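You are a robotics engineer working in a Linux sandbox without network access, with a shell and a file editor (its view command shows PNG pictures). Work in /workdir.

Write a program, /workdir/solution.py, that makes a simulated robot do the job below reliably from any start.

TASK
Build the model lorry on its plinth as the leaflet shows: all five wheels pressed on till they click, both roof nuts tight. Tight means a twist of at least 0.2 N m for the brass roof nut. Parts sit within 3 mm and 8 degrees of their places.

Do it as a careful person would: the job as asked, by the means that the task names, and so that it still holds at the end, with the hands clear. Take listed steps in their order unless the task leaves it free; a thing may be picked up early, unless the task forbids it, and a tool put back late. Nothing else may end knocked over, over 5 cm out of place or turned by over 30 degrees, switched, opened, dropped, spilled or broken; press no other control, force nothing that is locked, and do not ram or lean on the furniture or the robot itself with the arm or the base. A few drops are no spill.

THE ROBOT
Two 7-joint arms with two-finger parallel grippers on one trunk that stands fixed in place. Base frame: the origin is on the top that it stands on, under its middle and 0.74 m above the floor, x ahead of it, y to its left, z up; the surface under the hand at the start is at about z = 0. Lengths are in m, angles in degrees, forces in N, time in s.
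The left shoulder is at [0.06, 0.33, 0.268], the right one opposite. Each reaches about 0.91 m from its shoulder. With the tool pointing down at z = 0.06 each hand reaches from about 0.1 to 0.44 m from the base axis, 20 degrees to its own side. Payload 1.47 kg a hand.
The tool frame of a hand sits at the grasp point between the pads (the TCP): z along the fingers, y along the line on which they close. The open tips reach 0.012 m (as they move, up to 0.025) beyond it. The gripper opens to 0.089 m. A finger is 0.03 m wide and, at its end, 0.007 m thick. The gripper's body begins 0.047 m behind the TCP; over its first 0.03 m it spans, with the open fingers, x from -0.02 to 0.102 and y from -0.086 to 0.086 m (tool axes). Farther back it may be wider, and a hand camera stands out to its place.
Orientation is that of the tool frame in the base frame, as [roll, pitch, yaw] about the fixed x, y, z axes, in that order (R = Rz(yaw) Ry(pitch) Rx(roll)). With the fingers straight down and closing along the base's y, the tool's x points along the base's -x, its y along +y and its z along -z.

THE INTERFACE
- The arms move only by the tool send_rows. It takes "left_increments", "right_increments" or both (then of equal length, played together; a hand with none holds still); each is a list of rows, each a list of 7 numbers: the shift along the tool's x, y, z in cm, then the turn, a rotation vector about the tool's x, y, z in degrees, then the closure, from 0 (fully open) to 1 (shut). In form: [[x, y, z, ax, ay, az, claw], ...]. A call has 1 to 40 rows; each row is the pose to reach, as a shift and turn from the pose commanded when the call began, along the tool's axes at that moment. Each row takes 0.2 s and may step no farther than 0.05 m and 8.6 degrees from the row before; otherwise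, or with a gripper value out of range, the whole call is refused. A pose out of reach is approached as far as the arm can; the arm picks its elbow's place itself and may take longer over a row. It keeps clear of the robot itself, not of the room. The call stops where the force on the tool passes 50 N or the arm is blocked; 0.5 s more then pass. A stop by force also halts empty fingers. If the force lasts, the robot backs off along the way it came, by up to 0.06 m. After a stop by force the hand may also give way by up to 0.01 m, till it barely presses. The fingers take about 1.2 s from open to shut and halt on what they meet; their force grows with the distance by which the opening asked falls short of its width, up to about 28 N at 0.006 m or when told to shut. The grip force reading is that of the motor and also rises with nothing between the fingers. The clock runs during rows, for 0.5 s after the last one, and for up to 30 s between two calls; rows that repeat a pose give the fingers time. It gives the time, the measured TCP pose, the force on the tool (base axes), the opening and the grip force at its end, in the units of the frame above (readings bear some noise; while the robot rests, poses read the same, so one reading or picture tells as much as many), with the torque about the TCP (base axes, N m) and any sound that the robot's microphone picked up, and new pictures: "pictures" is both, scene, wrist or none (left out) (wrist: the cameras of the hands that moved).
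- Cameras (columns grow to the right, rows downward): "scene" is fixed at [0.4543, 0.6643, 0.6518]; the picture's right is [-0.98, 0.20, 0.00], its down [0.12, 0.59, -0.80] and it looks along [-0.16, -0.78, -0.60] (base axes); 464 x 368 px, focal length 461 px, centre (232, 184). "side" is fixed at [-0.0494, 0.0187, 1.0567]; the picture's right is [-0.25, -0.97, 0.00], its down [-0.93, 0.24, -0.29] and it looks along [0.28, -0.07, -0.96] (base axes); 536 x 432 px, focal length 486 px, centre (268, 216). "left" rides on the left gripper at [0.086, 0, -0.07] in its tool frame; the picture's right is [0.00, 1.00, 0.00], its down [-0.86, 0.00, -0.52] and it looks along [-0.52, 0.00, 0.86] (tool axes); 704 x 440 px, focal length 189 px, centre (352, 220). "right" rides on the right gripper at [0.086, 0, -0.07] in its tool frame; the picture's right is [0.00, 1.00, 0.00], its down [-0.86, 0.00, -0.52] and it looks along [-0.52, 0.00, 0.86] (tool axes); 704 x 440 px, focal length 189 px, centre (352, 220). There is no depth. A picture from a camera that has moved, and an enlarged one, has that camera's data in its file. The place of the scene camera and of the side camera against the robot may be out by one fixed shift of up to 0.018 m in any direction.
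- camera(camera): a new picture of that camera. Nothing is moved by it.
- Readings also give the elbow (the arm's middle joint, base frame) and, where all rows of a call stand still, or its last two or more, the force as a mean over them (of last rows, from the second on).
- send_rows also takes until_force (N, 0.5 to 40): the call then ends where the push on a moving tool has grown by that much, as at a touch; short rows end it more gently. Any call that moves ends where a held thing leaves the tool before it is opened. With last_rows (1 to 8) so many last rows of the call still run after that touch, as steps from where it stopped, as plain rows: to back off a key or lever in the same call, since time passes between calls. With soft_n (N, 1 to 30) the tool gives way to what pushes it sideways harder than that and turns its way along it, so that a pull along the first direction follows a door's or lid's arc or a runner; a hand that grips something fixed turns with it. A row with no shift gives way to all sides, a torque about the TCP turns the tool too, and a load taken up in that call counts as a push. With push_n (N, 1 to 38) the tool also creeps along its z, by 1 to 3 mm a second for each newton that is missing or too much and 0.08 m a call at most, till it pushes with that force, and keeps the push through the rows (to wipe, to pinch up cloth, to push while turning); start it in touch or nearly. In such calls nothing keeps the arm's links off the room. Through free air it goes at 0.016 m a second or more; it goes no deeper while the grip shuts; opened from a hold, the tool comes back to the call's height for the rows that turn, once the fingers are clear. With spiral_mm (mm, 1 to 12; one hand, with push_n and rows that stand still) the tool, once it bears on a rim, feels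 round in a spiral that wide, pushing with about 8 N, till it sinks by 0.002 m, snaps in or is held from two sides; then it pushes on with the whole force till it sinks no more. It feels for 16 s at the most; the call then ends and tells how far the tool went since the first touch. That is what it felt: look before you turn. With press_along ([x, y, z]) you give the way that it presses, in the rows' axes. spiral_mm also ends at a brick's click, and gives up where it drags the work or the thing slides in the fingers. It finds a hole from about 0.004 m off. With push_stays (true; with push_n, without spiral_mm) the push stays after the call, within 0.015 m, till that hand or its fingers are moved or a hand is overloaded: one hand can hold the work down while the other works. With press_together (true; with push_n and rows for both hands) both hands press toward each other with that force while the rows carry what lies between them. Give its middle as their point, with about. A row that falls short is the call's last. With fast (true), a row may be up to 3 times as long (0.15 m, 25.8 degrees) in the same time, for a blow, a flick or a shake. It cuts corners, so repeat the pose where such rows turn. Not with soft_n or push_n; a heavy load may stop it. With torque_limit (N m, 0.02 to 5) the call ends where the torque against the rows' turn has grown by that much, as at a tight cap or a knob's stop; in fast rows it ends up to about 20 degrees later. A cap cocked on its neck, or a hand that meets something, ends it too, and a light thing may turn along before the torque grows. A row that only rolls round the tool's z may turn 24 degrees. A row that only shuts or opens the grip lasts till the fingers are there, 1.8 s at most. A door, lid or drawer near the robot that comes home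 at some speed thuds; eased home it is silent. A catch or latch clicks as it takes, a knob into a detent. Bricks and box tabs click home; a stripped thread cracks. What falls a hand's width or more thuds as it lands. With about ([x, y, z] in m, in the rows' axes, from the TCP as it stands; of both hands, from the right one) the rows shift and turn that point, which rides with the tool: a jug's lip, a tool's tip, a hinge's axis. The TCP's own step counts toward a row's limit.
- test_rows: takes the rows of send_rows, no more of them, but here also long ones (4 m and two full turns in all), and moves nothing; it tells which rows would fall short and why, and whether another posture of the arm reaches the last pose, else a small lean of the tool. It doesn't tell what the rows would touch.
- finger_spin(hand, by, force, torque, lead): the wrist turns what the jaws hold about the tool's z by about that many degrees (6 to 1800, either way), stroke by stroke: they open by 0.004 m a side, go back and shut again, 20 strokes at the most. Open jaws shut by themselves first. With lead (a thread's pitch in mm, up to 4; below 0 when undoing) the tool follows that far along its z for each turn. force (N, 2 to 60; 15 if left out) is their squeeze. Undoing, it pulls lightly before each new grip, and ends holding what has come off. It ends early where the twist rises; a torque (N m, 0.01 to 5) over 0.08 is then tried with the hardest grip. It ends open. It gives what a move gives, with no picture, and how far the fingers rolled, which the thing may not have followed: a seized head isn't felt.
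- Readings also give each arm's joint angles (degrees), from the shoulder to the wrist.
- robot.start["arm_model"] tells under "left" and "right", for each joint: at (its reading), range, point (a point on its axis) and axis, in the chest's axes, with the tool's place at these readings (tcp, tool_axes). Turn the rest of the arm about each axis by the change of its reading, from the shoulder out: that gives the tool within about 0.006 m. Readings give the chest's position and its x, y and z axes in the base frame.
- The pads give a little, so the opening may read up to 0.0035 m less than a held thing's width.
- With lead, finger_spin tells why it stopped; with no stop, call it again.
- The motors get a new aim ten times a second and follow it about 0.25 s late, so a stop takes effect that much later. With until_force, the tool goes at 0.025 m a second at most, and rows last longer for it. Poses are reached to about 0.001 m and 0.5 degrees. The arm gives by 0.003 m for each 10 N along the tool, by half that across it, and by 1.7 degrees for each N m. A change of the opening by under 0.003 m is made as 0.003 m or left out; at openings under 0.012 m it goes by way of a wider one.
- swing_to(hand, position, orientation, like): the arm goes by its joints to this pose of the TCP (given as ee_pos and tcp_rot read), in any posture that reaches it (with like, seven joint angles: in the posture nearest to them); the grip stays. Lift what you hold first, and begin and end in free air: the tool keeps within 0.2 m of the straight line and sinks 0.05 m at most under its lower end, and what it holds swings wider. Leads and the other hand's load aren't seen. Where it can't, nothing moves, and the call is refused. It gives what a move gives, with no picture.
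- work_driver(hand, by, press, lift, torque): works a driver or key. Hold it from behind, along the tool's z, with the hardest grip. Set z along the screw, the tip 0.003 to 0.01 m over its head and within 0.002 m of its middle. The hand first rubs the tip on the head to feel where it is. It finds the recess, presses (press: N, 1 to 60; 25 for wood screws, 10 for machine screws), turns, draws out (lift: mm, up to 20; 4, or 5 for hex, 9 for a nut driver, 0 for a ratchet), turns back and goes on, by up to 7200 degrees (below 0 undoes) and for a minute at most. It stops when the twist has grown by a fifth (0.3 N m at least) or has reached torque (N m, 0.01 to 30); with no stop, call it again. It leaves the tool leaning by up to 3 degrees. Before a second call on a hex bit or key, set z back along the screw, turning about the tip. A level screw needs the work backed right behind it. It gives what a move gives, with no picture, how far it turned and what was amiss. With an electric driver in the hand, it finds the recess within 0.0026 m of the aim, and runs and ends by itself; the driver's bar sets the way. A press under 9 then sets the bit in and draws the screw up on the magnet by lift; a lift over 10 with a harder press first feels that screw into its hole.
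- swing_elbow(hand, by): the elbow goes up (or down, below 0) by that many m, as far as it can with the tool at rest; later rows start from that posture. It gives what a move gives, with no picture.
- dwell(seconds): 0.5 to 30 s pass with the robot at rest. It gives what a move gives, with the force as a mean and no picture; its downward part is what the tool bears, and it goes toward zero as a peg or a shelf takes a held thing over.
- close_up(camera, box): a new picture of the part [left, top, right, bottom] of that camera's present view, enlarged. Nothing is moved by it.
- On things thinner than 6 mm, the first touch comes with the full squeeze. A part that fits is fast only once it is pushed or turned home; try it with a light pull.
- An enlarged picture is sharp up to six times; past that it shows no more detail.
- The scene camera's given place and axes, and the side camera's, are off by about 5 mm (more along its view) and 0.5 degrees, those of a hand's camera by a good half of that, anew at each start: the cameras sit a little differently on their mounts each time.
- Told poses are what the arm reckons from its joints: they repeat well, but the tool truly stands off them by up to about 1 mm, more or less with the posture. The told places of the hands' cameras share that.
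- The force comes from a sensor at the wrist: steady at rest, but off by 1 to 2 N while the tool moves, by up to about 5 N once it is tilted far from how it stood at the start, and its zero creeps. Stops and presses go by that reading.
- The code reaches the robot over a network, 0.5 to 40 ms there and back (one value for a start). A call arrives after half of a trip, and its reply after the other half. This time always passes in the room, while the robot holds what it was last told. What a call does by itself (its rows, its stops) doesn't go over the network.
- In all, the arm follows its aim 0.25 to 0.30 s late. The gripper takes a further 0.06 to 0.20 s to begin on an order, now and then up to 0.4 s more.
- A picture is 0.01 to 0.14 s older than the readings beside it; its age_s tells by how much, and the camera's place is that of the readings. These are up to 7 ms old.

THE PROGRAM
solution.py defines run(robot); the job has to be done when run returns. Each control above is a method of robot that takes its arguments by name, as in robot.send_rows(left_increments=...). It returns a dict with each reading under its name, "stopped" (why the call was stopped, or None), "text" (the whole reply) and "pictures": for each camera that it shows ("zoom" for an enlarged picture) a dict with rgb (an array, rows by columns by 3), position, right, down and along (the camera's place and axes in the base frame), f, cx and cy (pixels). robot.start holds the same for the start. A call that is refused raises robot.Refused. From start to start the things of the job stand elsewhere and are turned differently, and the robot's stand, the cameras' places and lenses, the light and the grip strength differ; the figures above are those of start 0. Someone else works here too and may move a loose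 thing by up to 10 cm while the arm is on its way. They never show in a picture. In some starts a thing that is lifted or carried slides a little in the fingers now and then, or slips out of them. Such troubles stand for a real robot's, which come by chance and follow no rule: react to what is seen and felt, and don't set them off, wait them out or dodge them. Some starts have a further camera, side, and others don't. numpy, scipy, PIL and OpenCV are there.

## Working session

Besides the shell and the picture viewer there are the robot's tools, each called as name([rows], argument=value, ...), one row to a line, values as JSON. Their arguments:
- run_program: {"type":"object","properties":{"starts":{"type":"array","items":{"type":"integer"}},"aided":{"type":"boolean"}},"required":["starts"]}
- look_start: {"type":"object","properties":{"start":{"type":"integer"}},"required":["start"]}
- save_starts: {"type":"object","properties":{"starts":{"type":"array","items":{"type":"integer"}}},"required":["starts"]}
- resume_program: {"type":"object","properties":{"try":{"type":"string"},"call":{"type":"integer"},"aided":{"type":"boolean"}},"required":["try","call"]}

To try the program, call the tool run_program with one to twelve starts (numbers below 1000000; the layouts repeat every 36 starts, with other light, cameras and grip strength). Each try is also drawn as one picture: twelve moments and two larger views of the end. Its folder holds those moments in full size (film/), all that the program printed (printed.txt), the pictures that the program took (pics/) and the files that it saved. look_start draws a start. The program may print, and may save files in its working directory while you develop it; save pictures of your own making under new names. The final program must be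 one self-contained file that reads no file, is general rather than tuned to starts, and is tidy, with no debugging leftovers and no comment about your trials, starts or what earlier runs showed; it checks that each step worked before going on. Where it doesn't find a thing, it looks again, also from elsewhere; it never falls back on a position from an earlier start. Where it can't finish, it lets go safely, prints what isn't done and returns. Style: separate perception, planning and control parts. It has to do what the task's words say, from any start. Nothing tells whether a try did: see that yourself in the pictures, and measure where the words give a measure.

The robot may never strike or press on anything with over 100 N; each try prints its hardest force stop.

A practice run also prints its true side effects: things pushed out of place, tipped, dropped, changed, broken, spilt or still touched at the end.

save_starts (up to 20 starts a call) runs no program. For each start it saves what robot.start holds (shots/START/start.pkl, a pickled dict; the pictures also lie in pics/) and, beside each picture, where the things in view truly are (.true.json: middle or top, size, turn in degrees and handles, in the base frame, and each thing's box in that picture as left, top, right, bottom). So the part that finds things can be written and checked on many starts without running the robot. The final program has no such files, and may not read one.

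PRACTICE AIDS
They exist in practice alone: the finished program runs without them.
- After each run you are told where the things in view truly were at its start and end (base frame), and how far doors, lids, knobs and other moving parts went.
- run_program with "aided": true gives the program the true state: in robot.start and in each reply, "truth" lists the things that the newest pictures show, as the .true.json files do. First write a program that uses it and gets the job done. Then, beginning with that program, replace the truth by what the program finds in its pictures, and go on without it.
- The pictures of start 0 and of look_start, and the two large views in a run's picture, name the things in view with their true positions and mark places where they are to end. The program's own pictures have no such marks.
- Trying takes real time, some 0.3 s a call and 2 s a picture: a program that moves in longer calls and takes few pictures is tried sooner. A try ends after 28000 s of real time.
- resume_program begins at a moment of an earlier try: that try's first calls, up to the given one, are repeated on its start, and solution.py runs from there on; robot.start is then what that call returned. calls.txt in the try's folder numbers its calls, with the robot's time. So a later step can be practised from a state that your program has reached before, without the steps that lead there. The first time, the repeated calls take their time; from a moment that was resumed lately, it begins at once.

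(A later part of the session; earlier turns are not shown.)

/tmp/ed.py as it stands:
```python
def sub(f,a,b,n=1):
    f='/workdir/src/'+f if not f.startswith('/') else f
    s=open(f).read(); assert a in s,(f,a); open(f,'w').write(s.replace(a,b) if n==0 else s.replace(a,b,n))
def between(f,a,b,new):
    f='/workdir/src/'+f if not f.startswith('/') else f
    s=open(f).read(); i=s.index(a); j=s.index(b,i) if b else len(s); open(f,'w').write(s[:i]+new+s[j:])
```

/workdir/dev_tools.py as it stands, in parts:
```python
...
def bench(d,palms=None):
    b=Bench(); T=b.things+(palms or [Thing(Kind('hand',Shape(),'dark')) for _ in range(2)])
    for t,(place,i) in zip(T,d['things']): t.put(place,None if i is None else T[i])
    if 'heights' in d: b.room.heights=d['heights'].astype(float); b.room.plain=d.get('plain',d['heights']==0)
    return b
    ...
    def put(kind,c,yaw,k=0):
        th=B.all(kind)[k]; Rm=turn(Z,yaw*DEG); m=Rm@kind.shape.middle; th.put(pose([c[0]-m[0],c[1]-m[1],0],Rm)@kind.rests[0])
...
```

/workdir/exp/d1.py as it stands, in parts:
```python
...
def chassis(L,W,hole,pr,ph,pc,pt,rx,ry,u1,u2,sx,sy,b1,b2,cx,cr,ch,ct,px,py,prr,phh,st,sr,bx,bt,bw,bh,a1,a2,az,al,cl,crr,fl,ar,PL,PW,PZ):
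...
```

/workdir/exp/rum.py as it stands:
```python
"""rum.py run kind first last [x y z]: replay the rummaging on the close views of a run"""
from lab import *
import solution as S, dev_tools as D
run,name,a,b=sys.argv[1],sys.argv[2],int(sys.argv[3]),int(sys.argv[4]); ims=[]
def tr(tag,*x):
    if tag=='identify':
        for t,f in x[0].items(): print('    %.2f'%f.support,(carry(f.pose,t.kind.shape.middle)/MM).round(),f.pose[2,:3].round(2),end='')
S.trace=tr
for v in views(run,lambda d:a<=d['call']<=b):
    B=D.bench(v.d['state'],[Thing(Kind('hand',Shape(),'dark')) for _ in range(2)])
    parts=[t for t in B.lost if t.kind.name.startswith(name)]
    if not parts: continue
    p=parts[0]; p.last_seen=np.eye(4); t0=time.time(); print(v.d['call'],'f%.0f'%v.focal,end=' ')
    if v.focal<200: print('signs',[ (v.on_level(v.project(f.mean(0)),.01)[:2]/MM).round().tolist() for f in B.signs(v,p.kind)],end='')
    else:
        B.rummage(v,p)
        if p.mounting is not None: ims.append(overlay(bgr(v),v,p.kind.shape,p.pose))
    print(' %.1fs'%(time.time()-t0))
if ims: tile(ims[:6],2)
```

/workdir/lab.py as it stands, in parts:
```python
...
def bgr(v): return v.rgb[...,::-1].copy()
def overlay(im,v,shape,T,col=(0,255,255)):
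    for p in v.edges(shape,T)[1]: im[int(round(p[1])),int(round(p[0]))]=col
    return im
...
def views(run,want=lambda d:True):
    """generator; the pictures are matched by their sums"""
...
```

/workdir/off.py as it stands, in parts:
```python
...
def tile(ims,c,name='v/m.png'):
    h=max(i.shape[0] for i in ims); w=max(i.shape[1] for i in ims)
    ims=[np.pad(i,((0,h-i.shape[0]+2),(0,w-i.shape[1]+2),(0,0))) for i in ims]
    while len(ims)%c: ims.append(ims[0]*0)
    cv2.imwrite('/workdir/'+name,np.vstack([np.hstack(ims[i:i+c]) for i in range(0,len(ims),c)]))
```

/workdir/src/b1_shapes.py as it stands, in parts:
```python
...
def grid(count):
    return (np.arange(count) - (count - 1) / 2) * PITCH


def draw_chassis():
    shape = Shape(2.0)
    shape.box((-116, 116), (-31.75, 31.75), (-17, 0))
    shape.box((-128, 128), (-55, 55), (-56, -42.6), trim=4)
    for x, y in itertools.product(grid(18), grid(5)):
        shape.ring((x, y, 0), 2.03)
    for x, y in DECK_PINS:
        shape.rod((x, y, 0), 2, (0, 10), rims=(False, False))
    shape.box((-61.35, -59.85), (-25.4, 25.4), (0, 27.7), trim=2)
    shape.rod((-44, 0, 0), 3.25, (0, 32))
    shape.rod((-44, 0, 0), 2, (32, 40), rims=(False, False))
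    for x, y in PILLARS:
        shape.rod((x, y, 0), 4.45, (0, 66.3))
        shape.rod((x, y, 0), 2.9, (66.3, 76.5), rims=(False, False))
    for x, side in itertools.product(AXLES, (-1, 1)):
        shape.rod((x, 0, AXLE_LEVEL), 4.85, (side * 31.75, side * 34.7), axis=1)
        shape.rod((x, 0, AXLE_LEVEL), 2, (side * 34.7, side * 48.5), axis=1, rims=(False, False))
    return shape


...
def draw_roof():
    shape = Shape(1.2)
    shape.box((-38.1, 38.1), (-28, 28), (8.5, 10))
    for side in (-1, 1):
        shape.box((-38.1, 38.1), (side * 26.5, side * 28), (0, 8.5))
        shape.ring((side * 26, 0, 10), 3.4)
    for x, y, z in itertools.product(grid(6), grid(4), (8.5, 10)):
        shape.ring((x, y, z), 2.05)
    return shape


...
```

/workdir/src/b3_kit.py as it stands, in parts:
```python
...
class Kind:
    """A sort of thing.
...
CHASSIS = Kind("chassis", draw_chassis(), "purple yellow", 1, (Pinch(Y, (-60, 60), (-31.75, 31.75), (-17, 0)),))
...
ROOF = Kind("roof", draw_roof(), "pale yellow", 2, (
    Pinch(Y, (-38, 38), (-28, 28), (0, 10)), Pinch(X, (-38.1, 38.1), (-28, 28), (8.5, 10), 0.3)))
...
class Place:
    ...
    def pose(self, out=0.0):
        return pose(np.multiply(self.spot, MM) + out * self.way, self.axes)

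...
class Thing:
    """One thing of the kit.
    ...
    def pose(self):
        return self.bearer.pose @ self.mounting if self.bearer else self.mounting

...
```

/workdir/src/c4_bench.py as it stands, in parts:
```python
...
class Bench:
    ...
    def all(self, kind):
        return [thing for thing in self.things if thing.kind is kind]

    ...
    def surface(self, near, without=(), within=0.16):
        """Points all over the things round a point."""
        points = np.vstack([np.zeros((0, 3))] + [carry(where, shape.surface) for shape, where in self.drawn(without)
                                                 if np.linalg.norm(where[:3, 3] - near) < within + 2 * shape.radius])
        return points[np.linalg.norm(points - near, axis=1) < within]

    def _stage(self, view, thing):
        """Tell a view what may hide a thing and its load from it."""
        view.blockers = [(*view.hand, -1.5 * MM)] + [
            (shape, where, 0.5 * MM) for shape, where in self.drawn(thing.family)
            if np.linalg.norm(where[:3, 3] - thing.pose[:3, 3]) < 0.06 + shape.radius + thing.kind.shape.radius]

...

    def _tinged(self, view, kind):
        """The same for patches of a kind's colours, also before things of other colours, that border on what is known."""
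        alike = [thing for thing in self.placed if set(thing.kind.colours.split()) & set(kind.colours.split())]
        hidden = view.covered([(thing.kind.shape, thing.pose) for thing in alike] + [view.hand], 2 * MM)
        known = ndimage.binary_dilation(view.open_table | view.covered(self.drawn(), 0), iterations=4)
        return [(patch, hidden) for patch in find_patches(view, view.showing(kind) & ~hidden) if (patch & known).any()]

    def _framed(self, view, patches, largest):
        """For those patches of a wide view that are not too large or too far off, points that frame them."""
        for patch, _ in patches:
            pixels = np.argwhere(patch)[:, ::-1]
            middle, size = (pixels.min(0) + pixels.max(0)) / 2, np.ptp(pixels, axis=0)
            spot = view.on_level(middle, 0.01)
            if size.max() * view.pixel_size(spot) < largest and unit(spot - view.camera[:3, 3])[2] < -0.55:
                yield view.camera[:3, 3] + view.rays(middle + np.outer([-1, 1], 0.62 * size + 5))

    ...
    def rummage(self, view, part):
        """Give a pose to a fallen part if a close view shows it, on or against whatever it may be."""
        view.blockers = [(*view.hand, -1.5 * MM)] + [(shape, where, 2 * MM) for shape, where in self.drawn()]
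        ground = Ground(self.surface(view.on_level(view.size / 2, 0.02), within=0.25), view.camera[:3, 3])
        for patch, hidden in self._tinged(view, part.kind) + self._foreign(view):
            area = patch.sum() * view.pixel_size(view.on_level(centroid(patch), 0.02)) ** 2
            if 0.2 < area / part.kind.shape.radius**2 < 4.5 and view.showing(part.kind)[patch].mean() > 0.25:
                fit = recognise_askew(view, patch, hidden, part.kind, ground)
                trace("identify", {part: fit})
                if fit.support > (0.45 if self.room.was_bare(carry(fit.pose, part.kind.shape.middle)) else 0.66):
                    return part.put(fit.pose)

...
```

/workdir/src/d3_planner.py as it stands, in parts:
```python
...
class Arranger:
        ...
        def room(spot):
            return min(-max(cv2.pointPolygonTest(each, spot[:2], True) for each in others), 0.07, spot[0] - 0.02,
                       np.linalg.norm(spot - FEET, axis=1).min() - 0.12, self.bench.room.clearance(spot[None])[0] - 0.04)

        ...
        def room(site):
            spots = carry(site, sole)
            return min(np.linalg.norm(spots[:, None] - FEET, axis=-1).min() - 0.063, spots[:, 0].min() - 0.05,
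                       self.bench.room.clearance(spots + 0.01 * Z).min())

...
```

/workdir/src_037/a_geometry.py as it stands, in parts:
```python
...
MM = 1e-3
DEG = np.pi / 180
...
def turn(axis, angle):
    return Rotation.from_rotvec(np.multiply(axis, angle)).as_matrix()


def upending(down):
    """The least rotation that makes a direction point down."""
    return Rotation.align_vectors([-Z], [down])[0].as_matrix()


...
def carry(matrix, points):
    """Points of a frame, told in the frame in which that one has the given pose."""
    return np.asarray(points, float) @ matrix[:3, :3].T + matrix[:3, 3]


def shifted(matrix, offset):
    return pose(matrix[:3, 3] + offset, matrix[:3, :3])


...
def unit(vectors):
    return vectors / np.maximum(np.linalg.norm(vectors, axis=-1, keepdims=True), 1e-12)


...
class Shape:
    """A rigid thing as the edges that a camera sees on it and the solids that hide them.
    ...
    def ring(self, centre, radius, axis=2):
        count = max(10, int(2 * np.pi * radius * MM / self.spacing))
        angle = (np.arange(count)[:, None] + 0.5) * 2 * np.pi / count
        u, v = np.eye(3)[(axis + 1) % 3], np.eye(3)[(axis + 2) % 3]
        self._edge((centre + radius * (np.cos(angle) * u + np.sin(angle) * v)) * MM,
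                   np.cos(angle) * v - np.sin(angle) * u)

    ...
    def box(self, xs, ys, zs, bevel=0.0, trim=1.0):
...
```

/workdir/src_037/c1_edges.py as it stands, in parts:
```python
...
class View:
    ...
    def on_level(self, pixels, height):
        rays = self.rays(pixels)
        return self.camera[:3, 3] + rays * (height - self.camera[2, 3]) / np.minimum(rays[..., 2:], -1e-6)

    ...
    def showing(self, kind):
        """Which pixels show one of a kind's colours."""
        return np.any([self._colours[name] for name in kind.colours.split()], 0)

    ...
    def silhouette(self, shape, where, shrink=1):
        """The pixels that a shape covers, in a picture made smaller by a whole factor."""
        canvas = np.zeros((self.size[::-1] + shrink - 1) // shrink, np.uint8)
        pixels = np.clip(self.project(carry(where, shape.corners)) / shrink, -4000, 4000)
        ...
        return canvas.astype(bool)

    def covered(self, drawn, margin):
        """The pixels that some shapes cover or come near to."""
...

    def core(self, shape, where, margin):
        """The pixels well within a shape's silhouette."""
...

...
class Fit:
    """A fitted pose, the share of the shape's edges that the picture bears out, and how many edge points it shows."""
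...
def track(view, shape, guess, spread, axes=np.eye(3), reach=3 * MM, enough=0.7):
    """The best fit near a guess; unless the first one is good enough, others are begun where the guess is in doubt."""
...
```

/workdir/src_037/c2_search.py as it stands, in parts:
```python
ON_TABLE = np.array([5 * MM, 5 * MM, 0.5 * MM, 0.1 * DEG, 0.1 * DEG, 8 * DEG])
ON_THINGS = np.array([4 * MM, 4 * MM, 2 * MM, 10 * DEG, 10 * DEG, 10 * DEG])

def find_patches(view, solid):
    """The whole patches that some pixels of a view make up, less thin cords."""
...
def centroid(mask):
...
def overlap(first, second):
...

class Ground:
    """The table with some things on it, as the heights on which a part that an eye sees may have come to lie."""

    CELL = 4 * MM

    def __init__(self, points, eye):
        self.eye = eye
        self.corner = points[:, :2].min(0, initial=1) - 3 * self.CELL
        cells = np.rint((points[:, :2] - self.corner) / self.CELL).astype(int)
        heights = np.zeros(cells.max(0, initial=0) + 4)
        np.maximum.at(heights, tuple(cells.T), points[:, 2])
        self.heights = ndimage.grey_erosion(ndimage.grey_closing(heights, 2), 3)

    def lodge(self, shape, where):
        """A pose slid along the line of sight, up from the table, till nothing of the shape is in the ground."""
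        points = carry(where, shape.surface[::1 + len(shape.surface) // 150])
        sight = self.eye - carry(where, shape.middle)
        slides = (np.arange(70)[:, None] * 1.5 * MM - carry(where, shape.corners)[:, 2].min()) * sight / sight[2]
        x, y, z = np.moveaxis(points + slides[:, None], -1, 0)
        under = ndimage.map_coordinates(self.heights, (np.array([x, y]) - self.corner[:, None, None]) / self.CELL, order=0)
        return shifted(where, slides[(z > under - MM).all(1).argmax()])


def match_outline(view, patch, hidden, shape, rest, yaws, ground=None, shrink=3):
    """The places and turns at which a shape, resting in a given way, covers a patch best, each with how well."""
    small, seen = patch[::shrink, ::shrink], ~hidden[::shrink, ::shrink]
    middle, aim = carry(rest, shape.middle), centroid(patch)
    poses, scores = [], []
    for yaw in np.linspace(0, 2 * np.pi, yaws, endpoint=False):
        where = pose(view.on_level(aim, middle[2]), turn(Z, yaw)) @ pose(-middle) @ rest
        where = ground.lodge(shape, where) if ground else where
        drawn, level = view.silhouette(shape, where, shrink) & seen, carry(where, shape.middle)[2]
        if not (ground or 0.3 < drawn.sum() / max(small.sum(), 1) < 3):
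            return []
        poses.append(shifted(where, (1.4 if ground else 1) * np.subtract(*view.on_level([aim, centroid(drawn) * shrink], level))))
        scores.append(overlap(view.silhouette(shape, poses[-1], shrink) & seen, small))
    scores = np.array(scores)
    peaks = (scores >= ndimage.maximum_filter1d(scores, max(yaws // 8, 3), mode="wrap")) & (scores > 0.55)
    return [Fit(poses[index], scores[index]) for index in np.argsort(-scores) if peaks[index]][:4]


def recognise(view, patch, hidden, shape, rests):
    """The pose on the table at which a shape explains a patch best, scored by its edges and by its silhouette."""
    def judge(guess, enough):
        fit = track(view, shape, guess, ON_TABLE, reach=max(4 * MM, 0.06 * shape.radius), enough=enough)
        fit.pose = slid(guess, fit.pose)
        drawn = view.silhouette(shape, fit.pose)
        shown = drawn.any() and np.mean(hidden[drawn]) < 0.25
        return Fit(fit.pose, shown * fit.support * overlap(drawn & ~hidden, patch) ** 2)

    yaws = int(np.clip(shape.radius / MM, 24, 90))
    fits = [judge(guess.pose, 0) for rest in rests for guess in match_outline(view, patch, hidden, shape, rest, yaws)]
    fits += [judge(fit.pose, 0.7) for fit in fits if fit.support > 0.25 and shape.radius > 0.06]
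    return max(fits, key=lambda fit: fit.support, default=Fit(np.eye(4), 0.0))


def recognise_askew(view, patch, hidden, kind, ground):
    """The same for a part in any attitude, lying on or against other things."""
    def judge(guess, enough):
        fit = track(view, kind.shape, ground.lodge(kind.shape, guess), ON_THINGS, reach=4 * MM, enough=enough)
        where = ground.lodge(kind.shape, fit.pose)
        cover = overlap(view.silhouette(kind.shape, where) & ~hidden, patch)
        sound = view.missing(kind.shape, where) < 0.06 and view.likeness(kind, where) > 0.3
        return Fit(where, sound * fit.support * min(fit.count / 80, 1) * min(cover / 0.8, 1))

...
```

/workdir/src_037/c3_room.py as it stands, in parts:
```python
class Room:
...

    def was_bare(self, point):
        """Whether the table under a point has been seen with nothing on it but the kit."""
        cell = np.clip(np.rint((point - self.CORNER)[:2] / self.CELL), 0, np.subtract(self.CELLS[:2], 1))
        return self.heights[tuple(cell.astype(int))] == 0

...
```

View /workdir/v/m.png

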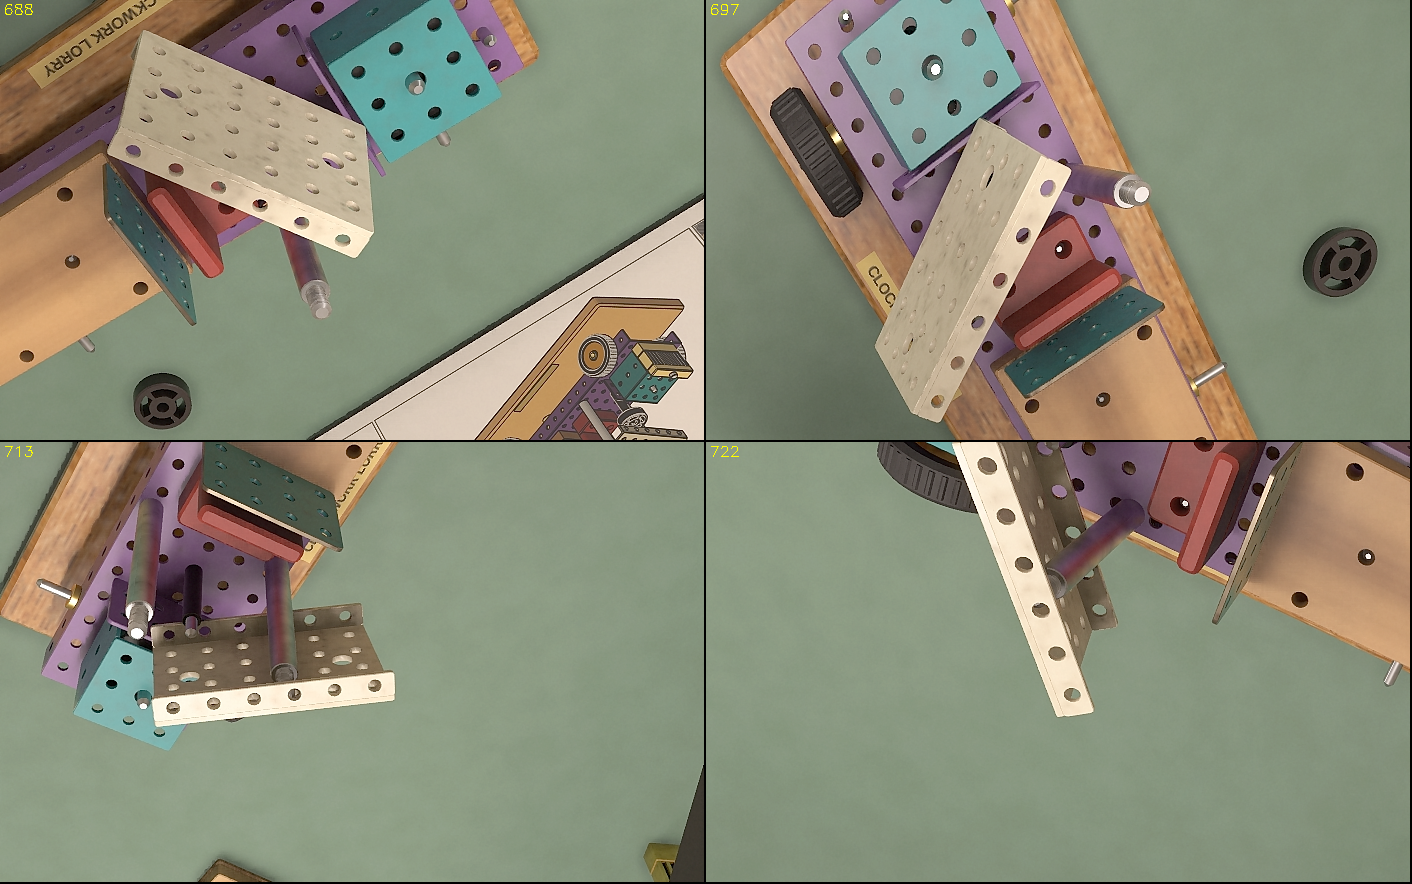

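```bash
cd /workdir
python - <<'E'
from ed import *
between('c2_search.py','def match_outline','def recognise(','''def match_outline(view, patch, hidden, shape, rest, yaws, ground=None, shrink=3):
    """The places and turns at which a shape, resting in a given way, covers a patch best, each with how well.

    On a ground with things on it, the shape may also hang as near to the eye as the size of the patch tells.
    """
    small, seen = patch[::shrink, ::shrink], ~hidden[::shrink, ::shrink]
    middle, aim = carry(rest, shape.middle), centroid(patch)
    poses, scores = [], []
    for yaw in np.linspace(0, 2 * np.pi, yaws, endpoint=False):
        where = pose(view.on_level(aim, middle[2]), turn(Z, yaw)) @ pose(-middle) @ rest
        if ground:
            where = ground.lodge(shape, where)
            nearer = 1 - np.sqrt(np.count_nonzero(view.silhouette(shape, where, shrink)) / max(small.sum(), 1))
            where = ground.lodge(shape, shifted(where, nearer * (ground.eye - carry(where, shape.middle))), hanging=True)
        drawn, level = view.silhouette(shape, where, shrink) & seen, carry(where, shape.middle)[2]
        if not (ground or 0.3 < drawn.sum() / max(small.sum(), 1) < 3):
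            return []
        poses.append(shifted(where, (1.4 if ground else 1) * np.subtract(*view.on_level([aim, centroid(drawn) * shrink], level))))
        scores.append(overlap(view.silhouette(shape, poses[-1], shrink) & seen, small))
    scores = np.array(scores)
    peaks = (scores >= ndimage.maximum_filter1d(scores, max(yaws // 8, 3), mode="wrap")) & (scores > 0.55)
    return [Fit(poses[index], scores[index]) for index in np.argsort(-scores) if peaks[index]][:4]


''')
between('c2_search.py','class Ground','def match_outline','''class Ground:
    """The table with some things on it, as the heights on which a part that an eye sees may have come to lie."""

    CELL = 4 * MM

    def __init__(self, points, eye):
        self.eye = eye
        self.corner = points[:, :2].min(0, initial=1) - 5 * self.CELL
        cells = np.rint((points[:, :2] - self.corner) / self.CELL).astype(int)
        heights = np.zeros(cells.max(0, initial=0) + 6)
        np.maximum.at(heights, tuple(cells.T), points[:, 2])
        self.heights = ndimage.grey_erosion(ndimage.grey_closing(heights, 2), 3)
        self.hooks = ndimage.grey_dilation(heights, 3)

    def lodge(self, shape, where, hanging=False):
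        """A pose slid along the line of sight, up from the table, till nothing of the shape is in the ground.

        One that may be hanging stays higher than that, if it is so and as long as something is near enough to bear it.
        """
        points = carry(where, shape.surface[::1 + len(shape.surface) // 150])
        sight = self.eye - carry(where, shape.middle)
        rises = np.arange(90) * 1.5 * MM - carry(where, shape.corners)[:, 2].min()
        x, y, z = np.moveaxis(points + rises[:, None, None] * sight / sight[2], -1, 0)
        cells = (np.array([x, y]) - self.corner[:, None, None]) / self.CELL
        lowest, highest = (rises[(z > ndimage.map_coordinates(heights, cells, order=0) - MM).all(1).argmax()]
                           for heights in (self.heights, self.hooks))
        return shifted(where, np.clip(0, lowest, highest if hanging else lowest) * sight / sight[2])


''')
sub('c2_search.py','''        fit = track(view, kind.shape, ground.lodge(kind.shape, guess), ON_THINGS, reach=4 * MM, enough=enough)
        where = ground.lodge(kind.shape, fit.pose)
''','''        fit = track(view, kind.shape, guess, ON_THINGS, reach=4 * MM, enough=enough)
        where = ground.lodge(kind.shape, fit.pose, hanging=True)
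''')
sub('c2_search.py','ON_THINGS = np.array([4 * MM, 4 * MM, 2 * MM,','ON_THINGS = np.array([4 * MM, 4 * MM, 4 * MM,')
sub('b1_shapes.py','''def draw_chassis():
    shape = Shape(2.0)
    shape.box((-116, 116), (-31.75, 31.75), (-17, 0))
''','''def draw_deck():
    shape = Shape(2.0)
    shape.box((-116, 116), (-31.75, 31.75), (-17, 0))
    return shape


def draw_chassis():
    shape = draw_deck()
''')
between('c4_bench.py','    def _tinged','    def _framed','''    def _tinged(self, view, kind):
        """The same for patches of a kind's colours, also before things of other colours, that border on what is known."""
        alike = [thing for thing in self.placed if set(thing.kind.colours.split()) & set(kind.colours.split())]
        hidden = view.covered([(thing.kind.shape, thing.pose) for thing in alike if thing is not self.chassis] + [view.hand], 2 * MM)
        if self.chassis in alike:
            hidden |= view.covered([(CHASSIS.shape, self.chassis.pose)], 2 * MM) & ~view.core(draw_deck(), self.chassis.pose, MM)
        known = ndimage.binary_dilation(view.open_table | view.covered(self.drawn(), 0), iterations=4)
        return [(patch, hidden) for patch in find_patches(view, view.showing(kind) & ~hidden) if (patch & known).any()]

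''')
between('c3_room.py','    def was_bare','    def top','''    def was_bare(self, point, eye):
        """Whether the last of the way from an eye down to a point has been seen with nothing on it but the kit."""
        way = point + np.linspace(0, 0.06, 8)[:, None] * unit(eye - point)
        cells = np.clip(np.rint((way - self.CORNER)[:, :2] / self.CELL), 0, np.subtract(self.CELLS[:2], 1))
        return (self.heights[tuple(cells.astype(int).T)] <= way[:, 2] - point[2]).all()

''')
sub('c4_bench.py','self.room.was_bare(carry(fit.pose, part.kind.shape.middle))','self.room.was_bare(carry(fit.pose, part.kind.shape.middle), ground.eye)')
E
./mk.sh exp/j0.py; export OMP_NUM_THREADS=1; timeout 500 python -m exp.rum 038_start161 roof 686 760
```

```text
687 f189 signs [[659.0, 437.0], [409.0, -61.0], [466.0, -50.0], [467.0, -49.0], [433.0, -302.0]] 0.4s
688 f1127     0.34 [362. -51. 103.] [ 0.1 -0.6 -0.8]    0.00 [0. 0. 5.] [0. 0. 1.]    0.22 [395. -54. 107.] [ 0.77  0.27 -0.58] 21.3s
689 f1137  0.2s
692 f483     0.27 [628. 404.  34.] [ 0.67 -0.18  0.72] 3.9s
693 f1137     0.32 [354. -45. 118.] [ 0.65 -0.26  0.71]    0.00 [0. 0. 5.] [0. 0. 1.]    0.20 [383. -39. 101.] [ 0.93  0.32 -0.21] 21.2s
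694 f1127     0.33 [356. -46. 113.] [ 0.65 -0.26  0.72]    0.00 [0. 0. 5.] [0. 0. 1.]    0.25 [368. -13. 124.] [ 0.96 -0.21 -0.19] 21.3s
696 f189 signs [[388.0, -63.0], [-39.0, 45.0]] 0.3s
698 f1127  0.2s
700 f189 signs [[386.0, -12.0], [323.0, -44.0], [371.0, 47.0], [322.0, -46.0], [389.0, 479.0]] 0.5s
701 f1123     0.50 [372. -40. 114.] [0.21 0.96 0.2 ] 6.7s
702 f1123  0.3s
705 f1137     0.46 [372. -41. 119.] [0.22 0.96 0.2 ] 7.0s
706 f1123     0.47 [377. -39. 121.] [0.61 0.77 0.2 ] 6.9s
707 f1123  0.4s
709 f189 signs [[296.0, 11.0], [362.0, 38.0], [328.0, 53.0], [360.0, 66.0], [297.0, 8.0]] 0.5s
710 f1123     0.21 [339. -27.  69.] [ 0.68  0.71 -0.19]    0.00 [0. 0. 5.] [0. 0. 1.]    0.26 [342. -31.  74.] [ 0.68  0.72 -0.11] 18.2s
713 f1123     0.23 [335. -22.  79.] [ 0.41  0.27 -0.87]    0.00 [0. 0. 5.] [0. 0. 1.]    0.34 [340. -23.  80.] [ 0.38  0.18 -0.91] 20.7s
714 f1127     0.22 [334. -21.  77.] [ 0.42  0.25 -0.87]    0.00 [0. 0. 5.] [0. 0. 1.]    0.33 [340. -23.  80.] [ 0.39  0.17 -0.91] 18.3s
715 f1123     0.23 [338. -27.  69.] [ 0.68  0.7  -0.21]    0.00 [0. 0. 5.] [0. 0. 1.]    0.33 [340. -23.  79.] [ 0.38  0.18 -0.91] 19.2s
717 f189 signs [[353.0, 5.0], [316.0, 0.0], [271.0, -26.0], [311.0, -1.0], [276.0, -30.0]] 0.3s
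718 f1123     0.00 [0. 0. 5.] [0. 0. 1.]    0.00 [0. 0. 5.] [0. 0. 1.]    0.20 [317. -34.  47.] [ 0.76  0.61 -0.21]    0.22 [316. -34.  47.] [ 0.77  0.6  -0.22] 12.0s
721 f1123     0.00 [0. 0. 5.] [0. 0. 1.]    0.00 [0. 0. 5.] [0. 0. 1.]    0.20 [317. -34.  47.] [ 0.76  0.62 -0.21]    0.23 [316. -34.  47.] [ 0.77  0.6  -0.22] 11.4s
722 f1123     0.42 [388. -33. 119.] [0.18 0.93 0.31]    0.19 [312. -34.  47.] [ 0.75  0.64 -0.16]    0.21 [316. -34.  47.] [ 0.77  0.6  -0.21] 12.0s
727 f189 signs [[359.0, 1.0], [319.0, -1.0], [271.0, -31.0], [274.0, -34.0], [301.0, 393.0]] 0.5s
728 f1123     0.00 [0. 0. 5.] [0. 0. 1.]    0.20 [317. -31.  42.] [ 0.38 -0.83 -0.42]    0.00 [0. 0. 5.] [0. 0. 1.]    0.23 [317. -31.  42.] [ 0.38 -0.82 -0.42] 10.9s
729 f1137  0.3s
731 f1127     0.00 [0. 0. 5.] [0. 0. 1.]    0.21 [320. -33.  51.] [ 0.4  -0.82 -0.42]    0.00 [0. 0. 5.] [0. 0. 1.]    0.23 [326. -35.  59.] [ 0.36 -0.83 -0.42] 9.7s
732 f1137     0.00 [0. 0. 5.] [0. 0. 1.]    0.20 [319. -34.  47.] [ 0.78  0.58 -0.23]    0.00 [0. 0. 5.] [0. 0. 1.]    0.23 [318. -36.  48.] [ 0.71  0.66 -0.23] 10.3s
733 f1123     0.00 [0. 0. 5.] [0. 0. 1.]    0.20 [315. -30.  40.] [ 0.37 -0.82 -0.42]    0.00 [0. 0. 5.] [0. 0. 1.]    0.22 [316. -30.  40.] [ 0.38 -0.82 -0.42] 9.9s
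734 f1047  0.2s
736 f189 signs [[553.0, 66.0], [265.0, -83.0], [263.0, -84.0]] 0.2s
737 f1123     0.00 [0. 0. 5.] [0. 0. 1.]    0.00 [0. 0. 5.] [0. 0. 1.] 4.3s
739 f1127  0.2s
740 f1127     0.26 [306. -69.  43.] [ 0.47 -0.88 -0.07]    0.00 [0. 0. 5.] [0. 0. 1.] 6.0s
741 f1123     0.00 [0. 0. 5.] [0. 0. 1.]    0.00 [0. 0. 5.] [0. 0. 1.] 5.2s
743 f189 signs [[386.0, 12.0], [370.0, -52.0], [315.0, -86.0], [315.0, -86.0]] 0.3s
744 f1137     0.14 [329. -62.  49.] [ 0.95  0.2  -0.23]    0.18 [375. -47. 108.] [ 0.81 -0.23 -0.54]    0.20 [354. -49. 100.] [ 0.56  0.82 -0.15] 16.5s
746 f1137     0.14 [331. -60.  47.] [ 0.94 -0.24 -0.24]    0.17 [384. -40. 124.] [ 0.95  0.16 -0.27]    0.22 [354. -49. 100.] [ 0.56  0.82 -0.15] 17.2s
747 f1137     0.13 [331. -59.  46.] [ 0.93 -0.26 -0.25]    0.20 [377. -44. 104.] [ 0.95 -0.23  0.21]    0.19 [344. -54.  76.] [0.72 0.67 0.18] 18.6s
749 f189 signs [[296.0, -47.0], [295.0, -48.0]] 0.3s
750 f1127  0.2s
751 f1127  0.2s
752 f1127  0.2s
754 f189 signs [[649.0, -271.0], [272.0, 10.0], [210.0, 220.0], [272.0, 11.0]] 0.4s
755 f1127     0.52 [289.  -2.  12.] [0.19 0.   0.98]    0.51 [289.  -2.  12.] [-0.19 -0.    0.98] 24.6s
757 f1123  0.2s
758 f1137     0.48 [291.  -2.  14.] [-0.22 -0.    0.97]    0.49 [289.  -2.  12.] [0.19 0.   0.98] 23.5s
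```

```bash
cd /workdir; grep -n -A6 "^def upending\|^def slid\|^def raised" src/a_geometry.py; grep -n -A12 "def ring" src/a_geometry.py; python - <<'E'
from ed import *
sub('b1_shapes.py','''        shape.ring((side * 26, 0, 10), 3.4)
''','''        shape.ring((side * 26, 0, 10), 3.4)
        for x in grid(6):
            shape.ring((x, side * 28, 5), 2.05, axis=1)
''')
E
./mk.sh exp/j0.py; cat > exp/t.py <<'E'
from lab import *
import dev_tools as D
run='038_start161'; V={v.d['call']:v for v in views(run,lambda d:d['call'] in (688,697,701,705,706,713,722))}
B=D.bench(V[701].d['state'],[Thing(Kind('hand',Shape(),'dark')) for _ in range(2)]); p=B.all(ROOF)[0]; p.last_seen=np.eye(4)
B.rummage(V[701],p); first=p.pose; sight=unit(p.middle-V[701].camera[:3,3]); print(p.middle,first[2]); ims=[overlay(bgr(V[701]),V[701],ROOF.shape,first)]
for c in (688,697,705,713,722):
    v=V[c]; p.put(first); B._stage(v,p)
    fit=track(v,ROOF.shape,first,np.array([1.5*MM,1.5*MM,12*MM,6*DEG,6*DEG,6*DEG]),upending(sight).T,enough=.62); p.put(fit.pose)
    print(c,'%.2f'%fit.support,(p.middle/MM).round(),p.pose[2,:3].round(2),'angle',np.arccos(sight@unit(p.middle-v.camera[:3,3]))/DEG); ims.append(overlay(bgr(v),v,ROOF.shape,p.pose))
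tile(ims,2)
E
OMP_NUM_THREADS=1 timeout 500 python -m exp.t
```

```text
39:def upending(down):
40-    """The least rotation that makes a direction point down."""
41-    return Rotation.align_vectors([-Z], [down])[0].as_matrix()
42-
43-
44-def straighten(matrix):
45-    """The rotation nearest to a matrix of rounded figures."""
--
72:def raised(matrix, level):
73-    """A pose lifted to a level, unless it is higher."""
74-    return shifted(matrix, max(level - matrix[2, 3], 0) * Z)
75-
76-
77-def unit(vectors):
78-    return vectors / np.maximum(np.linalg.norm(vectors, axis=-1, keepdims=True), 1e-12)
--
95:def slid(matrix, toward):
96-    """A pose slid and turned on the level, and no more, to be like another."""
97-    return pose(np.r_[toward[:2, 3], matrix[2, 3]], turn(Z, heading(toward @ inverse(matrix))) @ matrix[:3, :3])
98-
99-
100-def wrap(angle):
101-    return (angle + np.pi) % (2 * np.pi) - np.pi
140:    def ring(self, centre, radius, axis=2):
141-        count = max(10, int(2 * np.pi * radius * MM / self.spacing))
142-        angle = (np.arange(count)[:, None] + 0.5) * 2 * np.pi / count
143-        u, v = np.eye(3)[(axis + 1) % 3], np.eye(3)[(axis + 2) % 3]
144-        self._edge((centre + radius * (np.cos(angle) * u + np.sin(angle) * v)) * MM,
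145-                   np.cos(angle) * v - np.sin(angle) * u)
146-
147-    def solid(self, xs, ys, zs):
148-        self.boxes.append(np.sort([xs, ys, zs]).T * MM)
149-
150-    def box(self, xs, ys, zs, bevel=0.0, trim=1.0):
151-        self.solid(xs, ys, zs)
152-        spans = np.sort([xs, ys, zs]).astype(float)Traceback (most recent call last):
  File "<frozen runpy>", line 203, in _run_module_as_main
  File "<frozen runpy>", line 88, in _run_code
  File "/workdir/exp/t.py", line 5, in <module>
    B.rummage(V[701],p); first=p.pose; sight=unit(p.middle-V[701].camera[:3,3]); print(p.middle,first[2]); ims=[overlay(bgr(V[701]),V[701],ROOF.shape,first)]
                                                  ^^^^^^^^
  File "/workdir/solution.py", line 803, in middle
    return carry(self.pose, self.kind.shape.middle)
  File "/workdir/solution.py", line 65, in carry
    return np.asarray(points, float) @ matrix[:3, :3].T + matrix[:3, 3]
                                       ~~~~~~^^^^^^^^
TypeError: 'NoneType' object is not subscriptable
```

View /workdir/v/m.png

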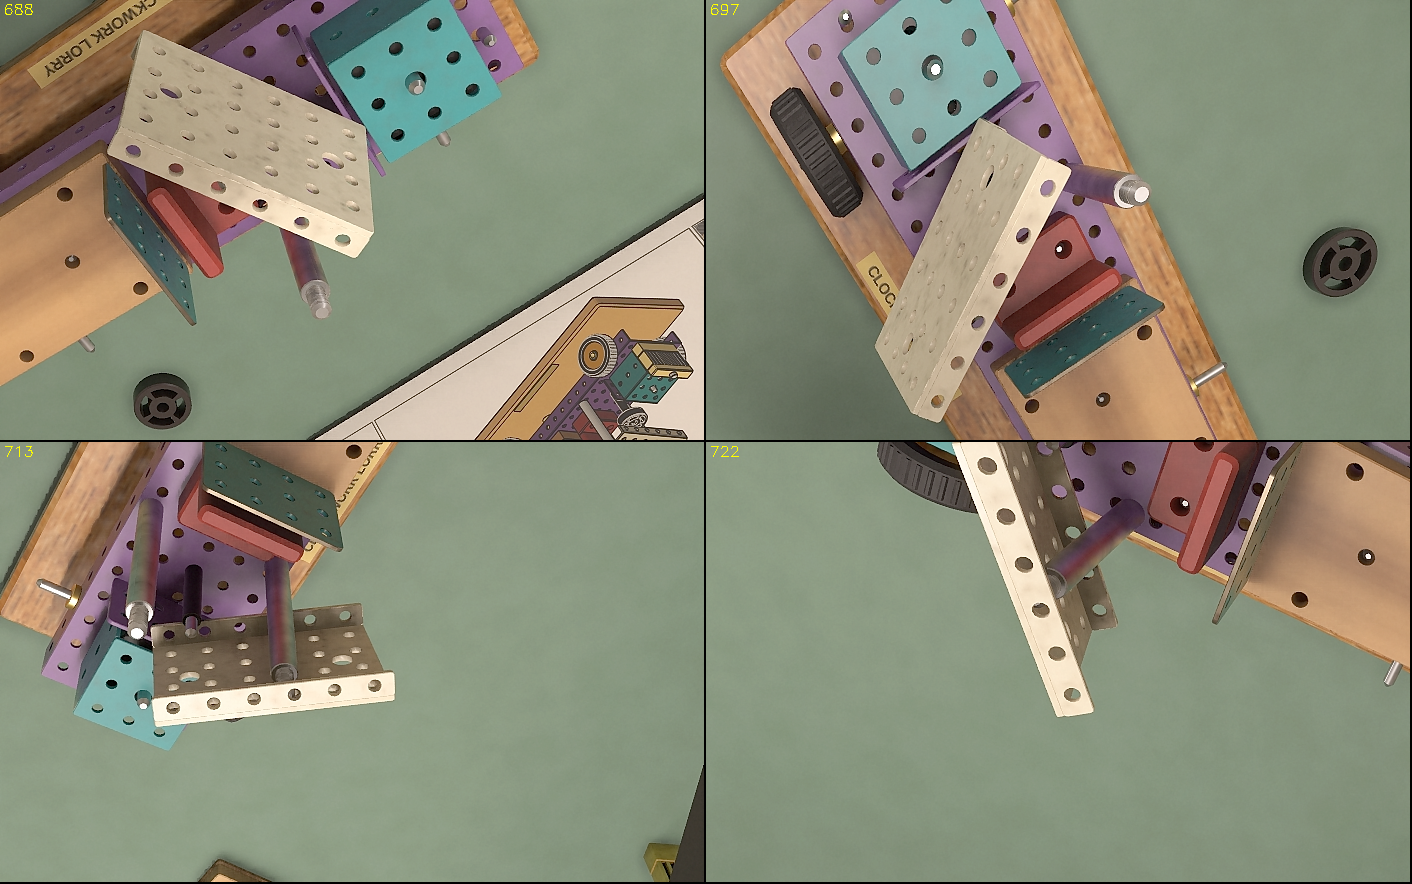

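```bash
cd /workdir; sed -i 's/p.last_seen=np.eye(4)$/p.last_seen=np.eye(4); B.room.heights[:]=0/' exp/t.py; sed -i 's/p=parts\[0\]; p.last_seen=np.eye(4);/p=parts[0]; p.last_seen=np.eye(4); B.room.heights[:]=0;/' exp/rum.py; OMP_NUM_THREADS=1 timeout 500 python -m exp.t
```

```text
Traceback (most recent call last):
  File "/workdir/exp/t.py", line 5, in <module>
    B.rummage(V[701],p); first=p.pose; sight=unit(p.middle-V[701].camera[:3,3]); print(p.middle,first[2]); ims=[overlay(bgr(V[701]),V[701],ROOF.shape,first)]
                                                  ^^^^^^^^
  File "/workdir/solution.py", line 803, in middle
    return carry(self.pose, self.kind.shape.middle)
  File "/workdir/solution.py", line 65, in carry
    return np.asarray(points, float) @ matrix[:3, :3].T + matrix[:3, 3]
                                       ~~~~~~^^^^^^^^
TypeError: 'NoneType' object is not subscriptable
```

View /workdir/v/m.png

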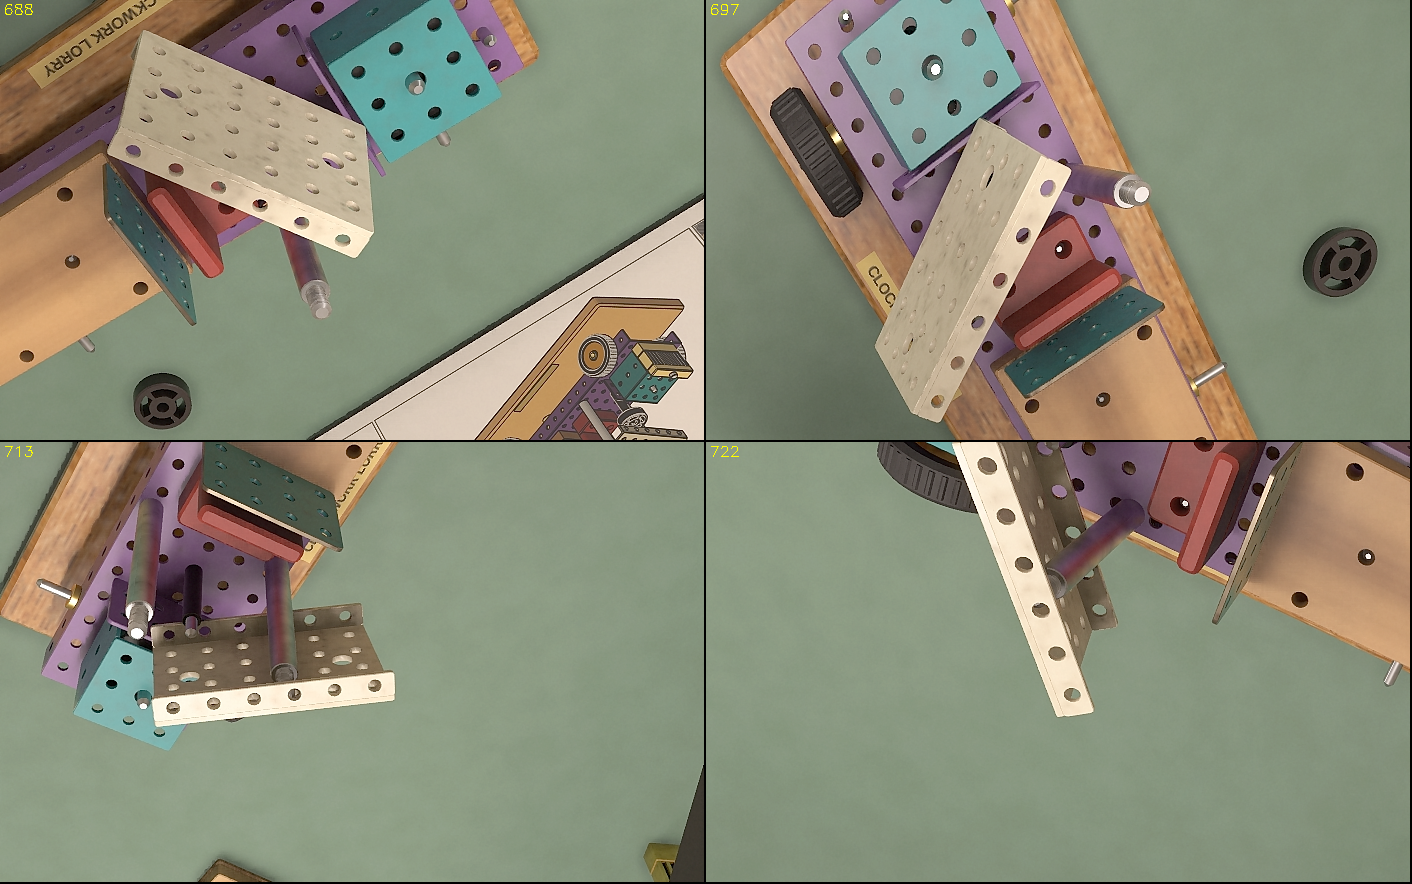

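```bash
cd /workdir; cat > exp/t.py <<'E'
from lab import *
import dev_tools as D
run='038_start161'; V={v.d['call']:v for v in views(run,lambda d:d['call'] in (688,701,713))}; ims=[]
for c,v in V.items():
    B=D.bench(v.d['state'],[Thing(Kind('hand',Shape(),'dark')) for _ in range(2)]); p=B.all(ROOF)[0]
    v.blockers = [(*v.hand, -1.5 * MM)] + [(shape, where, 2 * MM) for shape, where in B.drawn()]
    ground = Ground(B.surface(v.on_level(v.size / 2, 0.02), within=0.25), v.camera[:3, 3])
    P=B._tinged(v,ROOF); patch,hidden=max(P,key=lambda x:x[0].sum())
    im=bgr(v); im[hidden]//=3; im[patch,2]=255; ims.append(im)
    fit=recognise_askew(v,patch,hidden,ROOF,ground); print(c,fit.support,carry(fit.pose,ROOF.shape.middle),fit.pose[2,:3]); ims.append(overlay(bgr(v),v,ROOF.shape,fit.pose,(0,0,255)))
tile(ims,2)
E
OMP_NUM_THREADS=1 timeout 500 python -m exp.t
```

```text
688 0.3293261312566333 [ 0.3553 -0.0458  0.1148] [ 0.6482 -0.258   0.7164]
701 0.44906731490526847 [ 0.3764 -0.0389  0.1205] [0.6071 0.7698 0.197 ]
713 0.21542400198840364 [ 0.3346 -0.0214  0.0775] [ 0.4193  0.2745 -0.8653]
```

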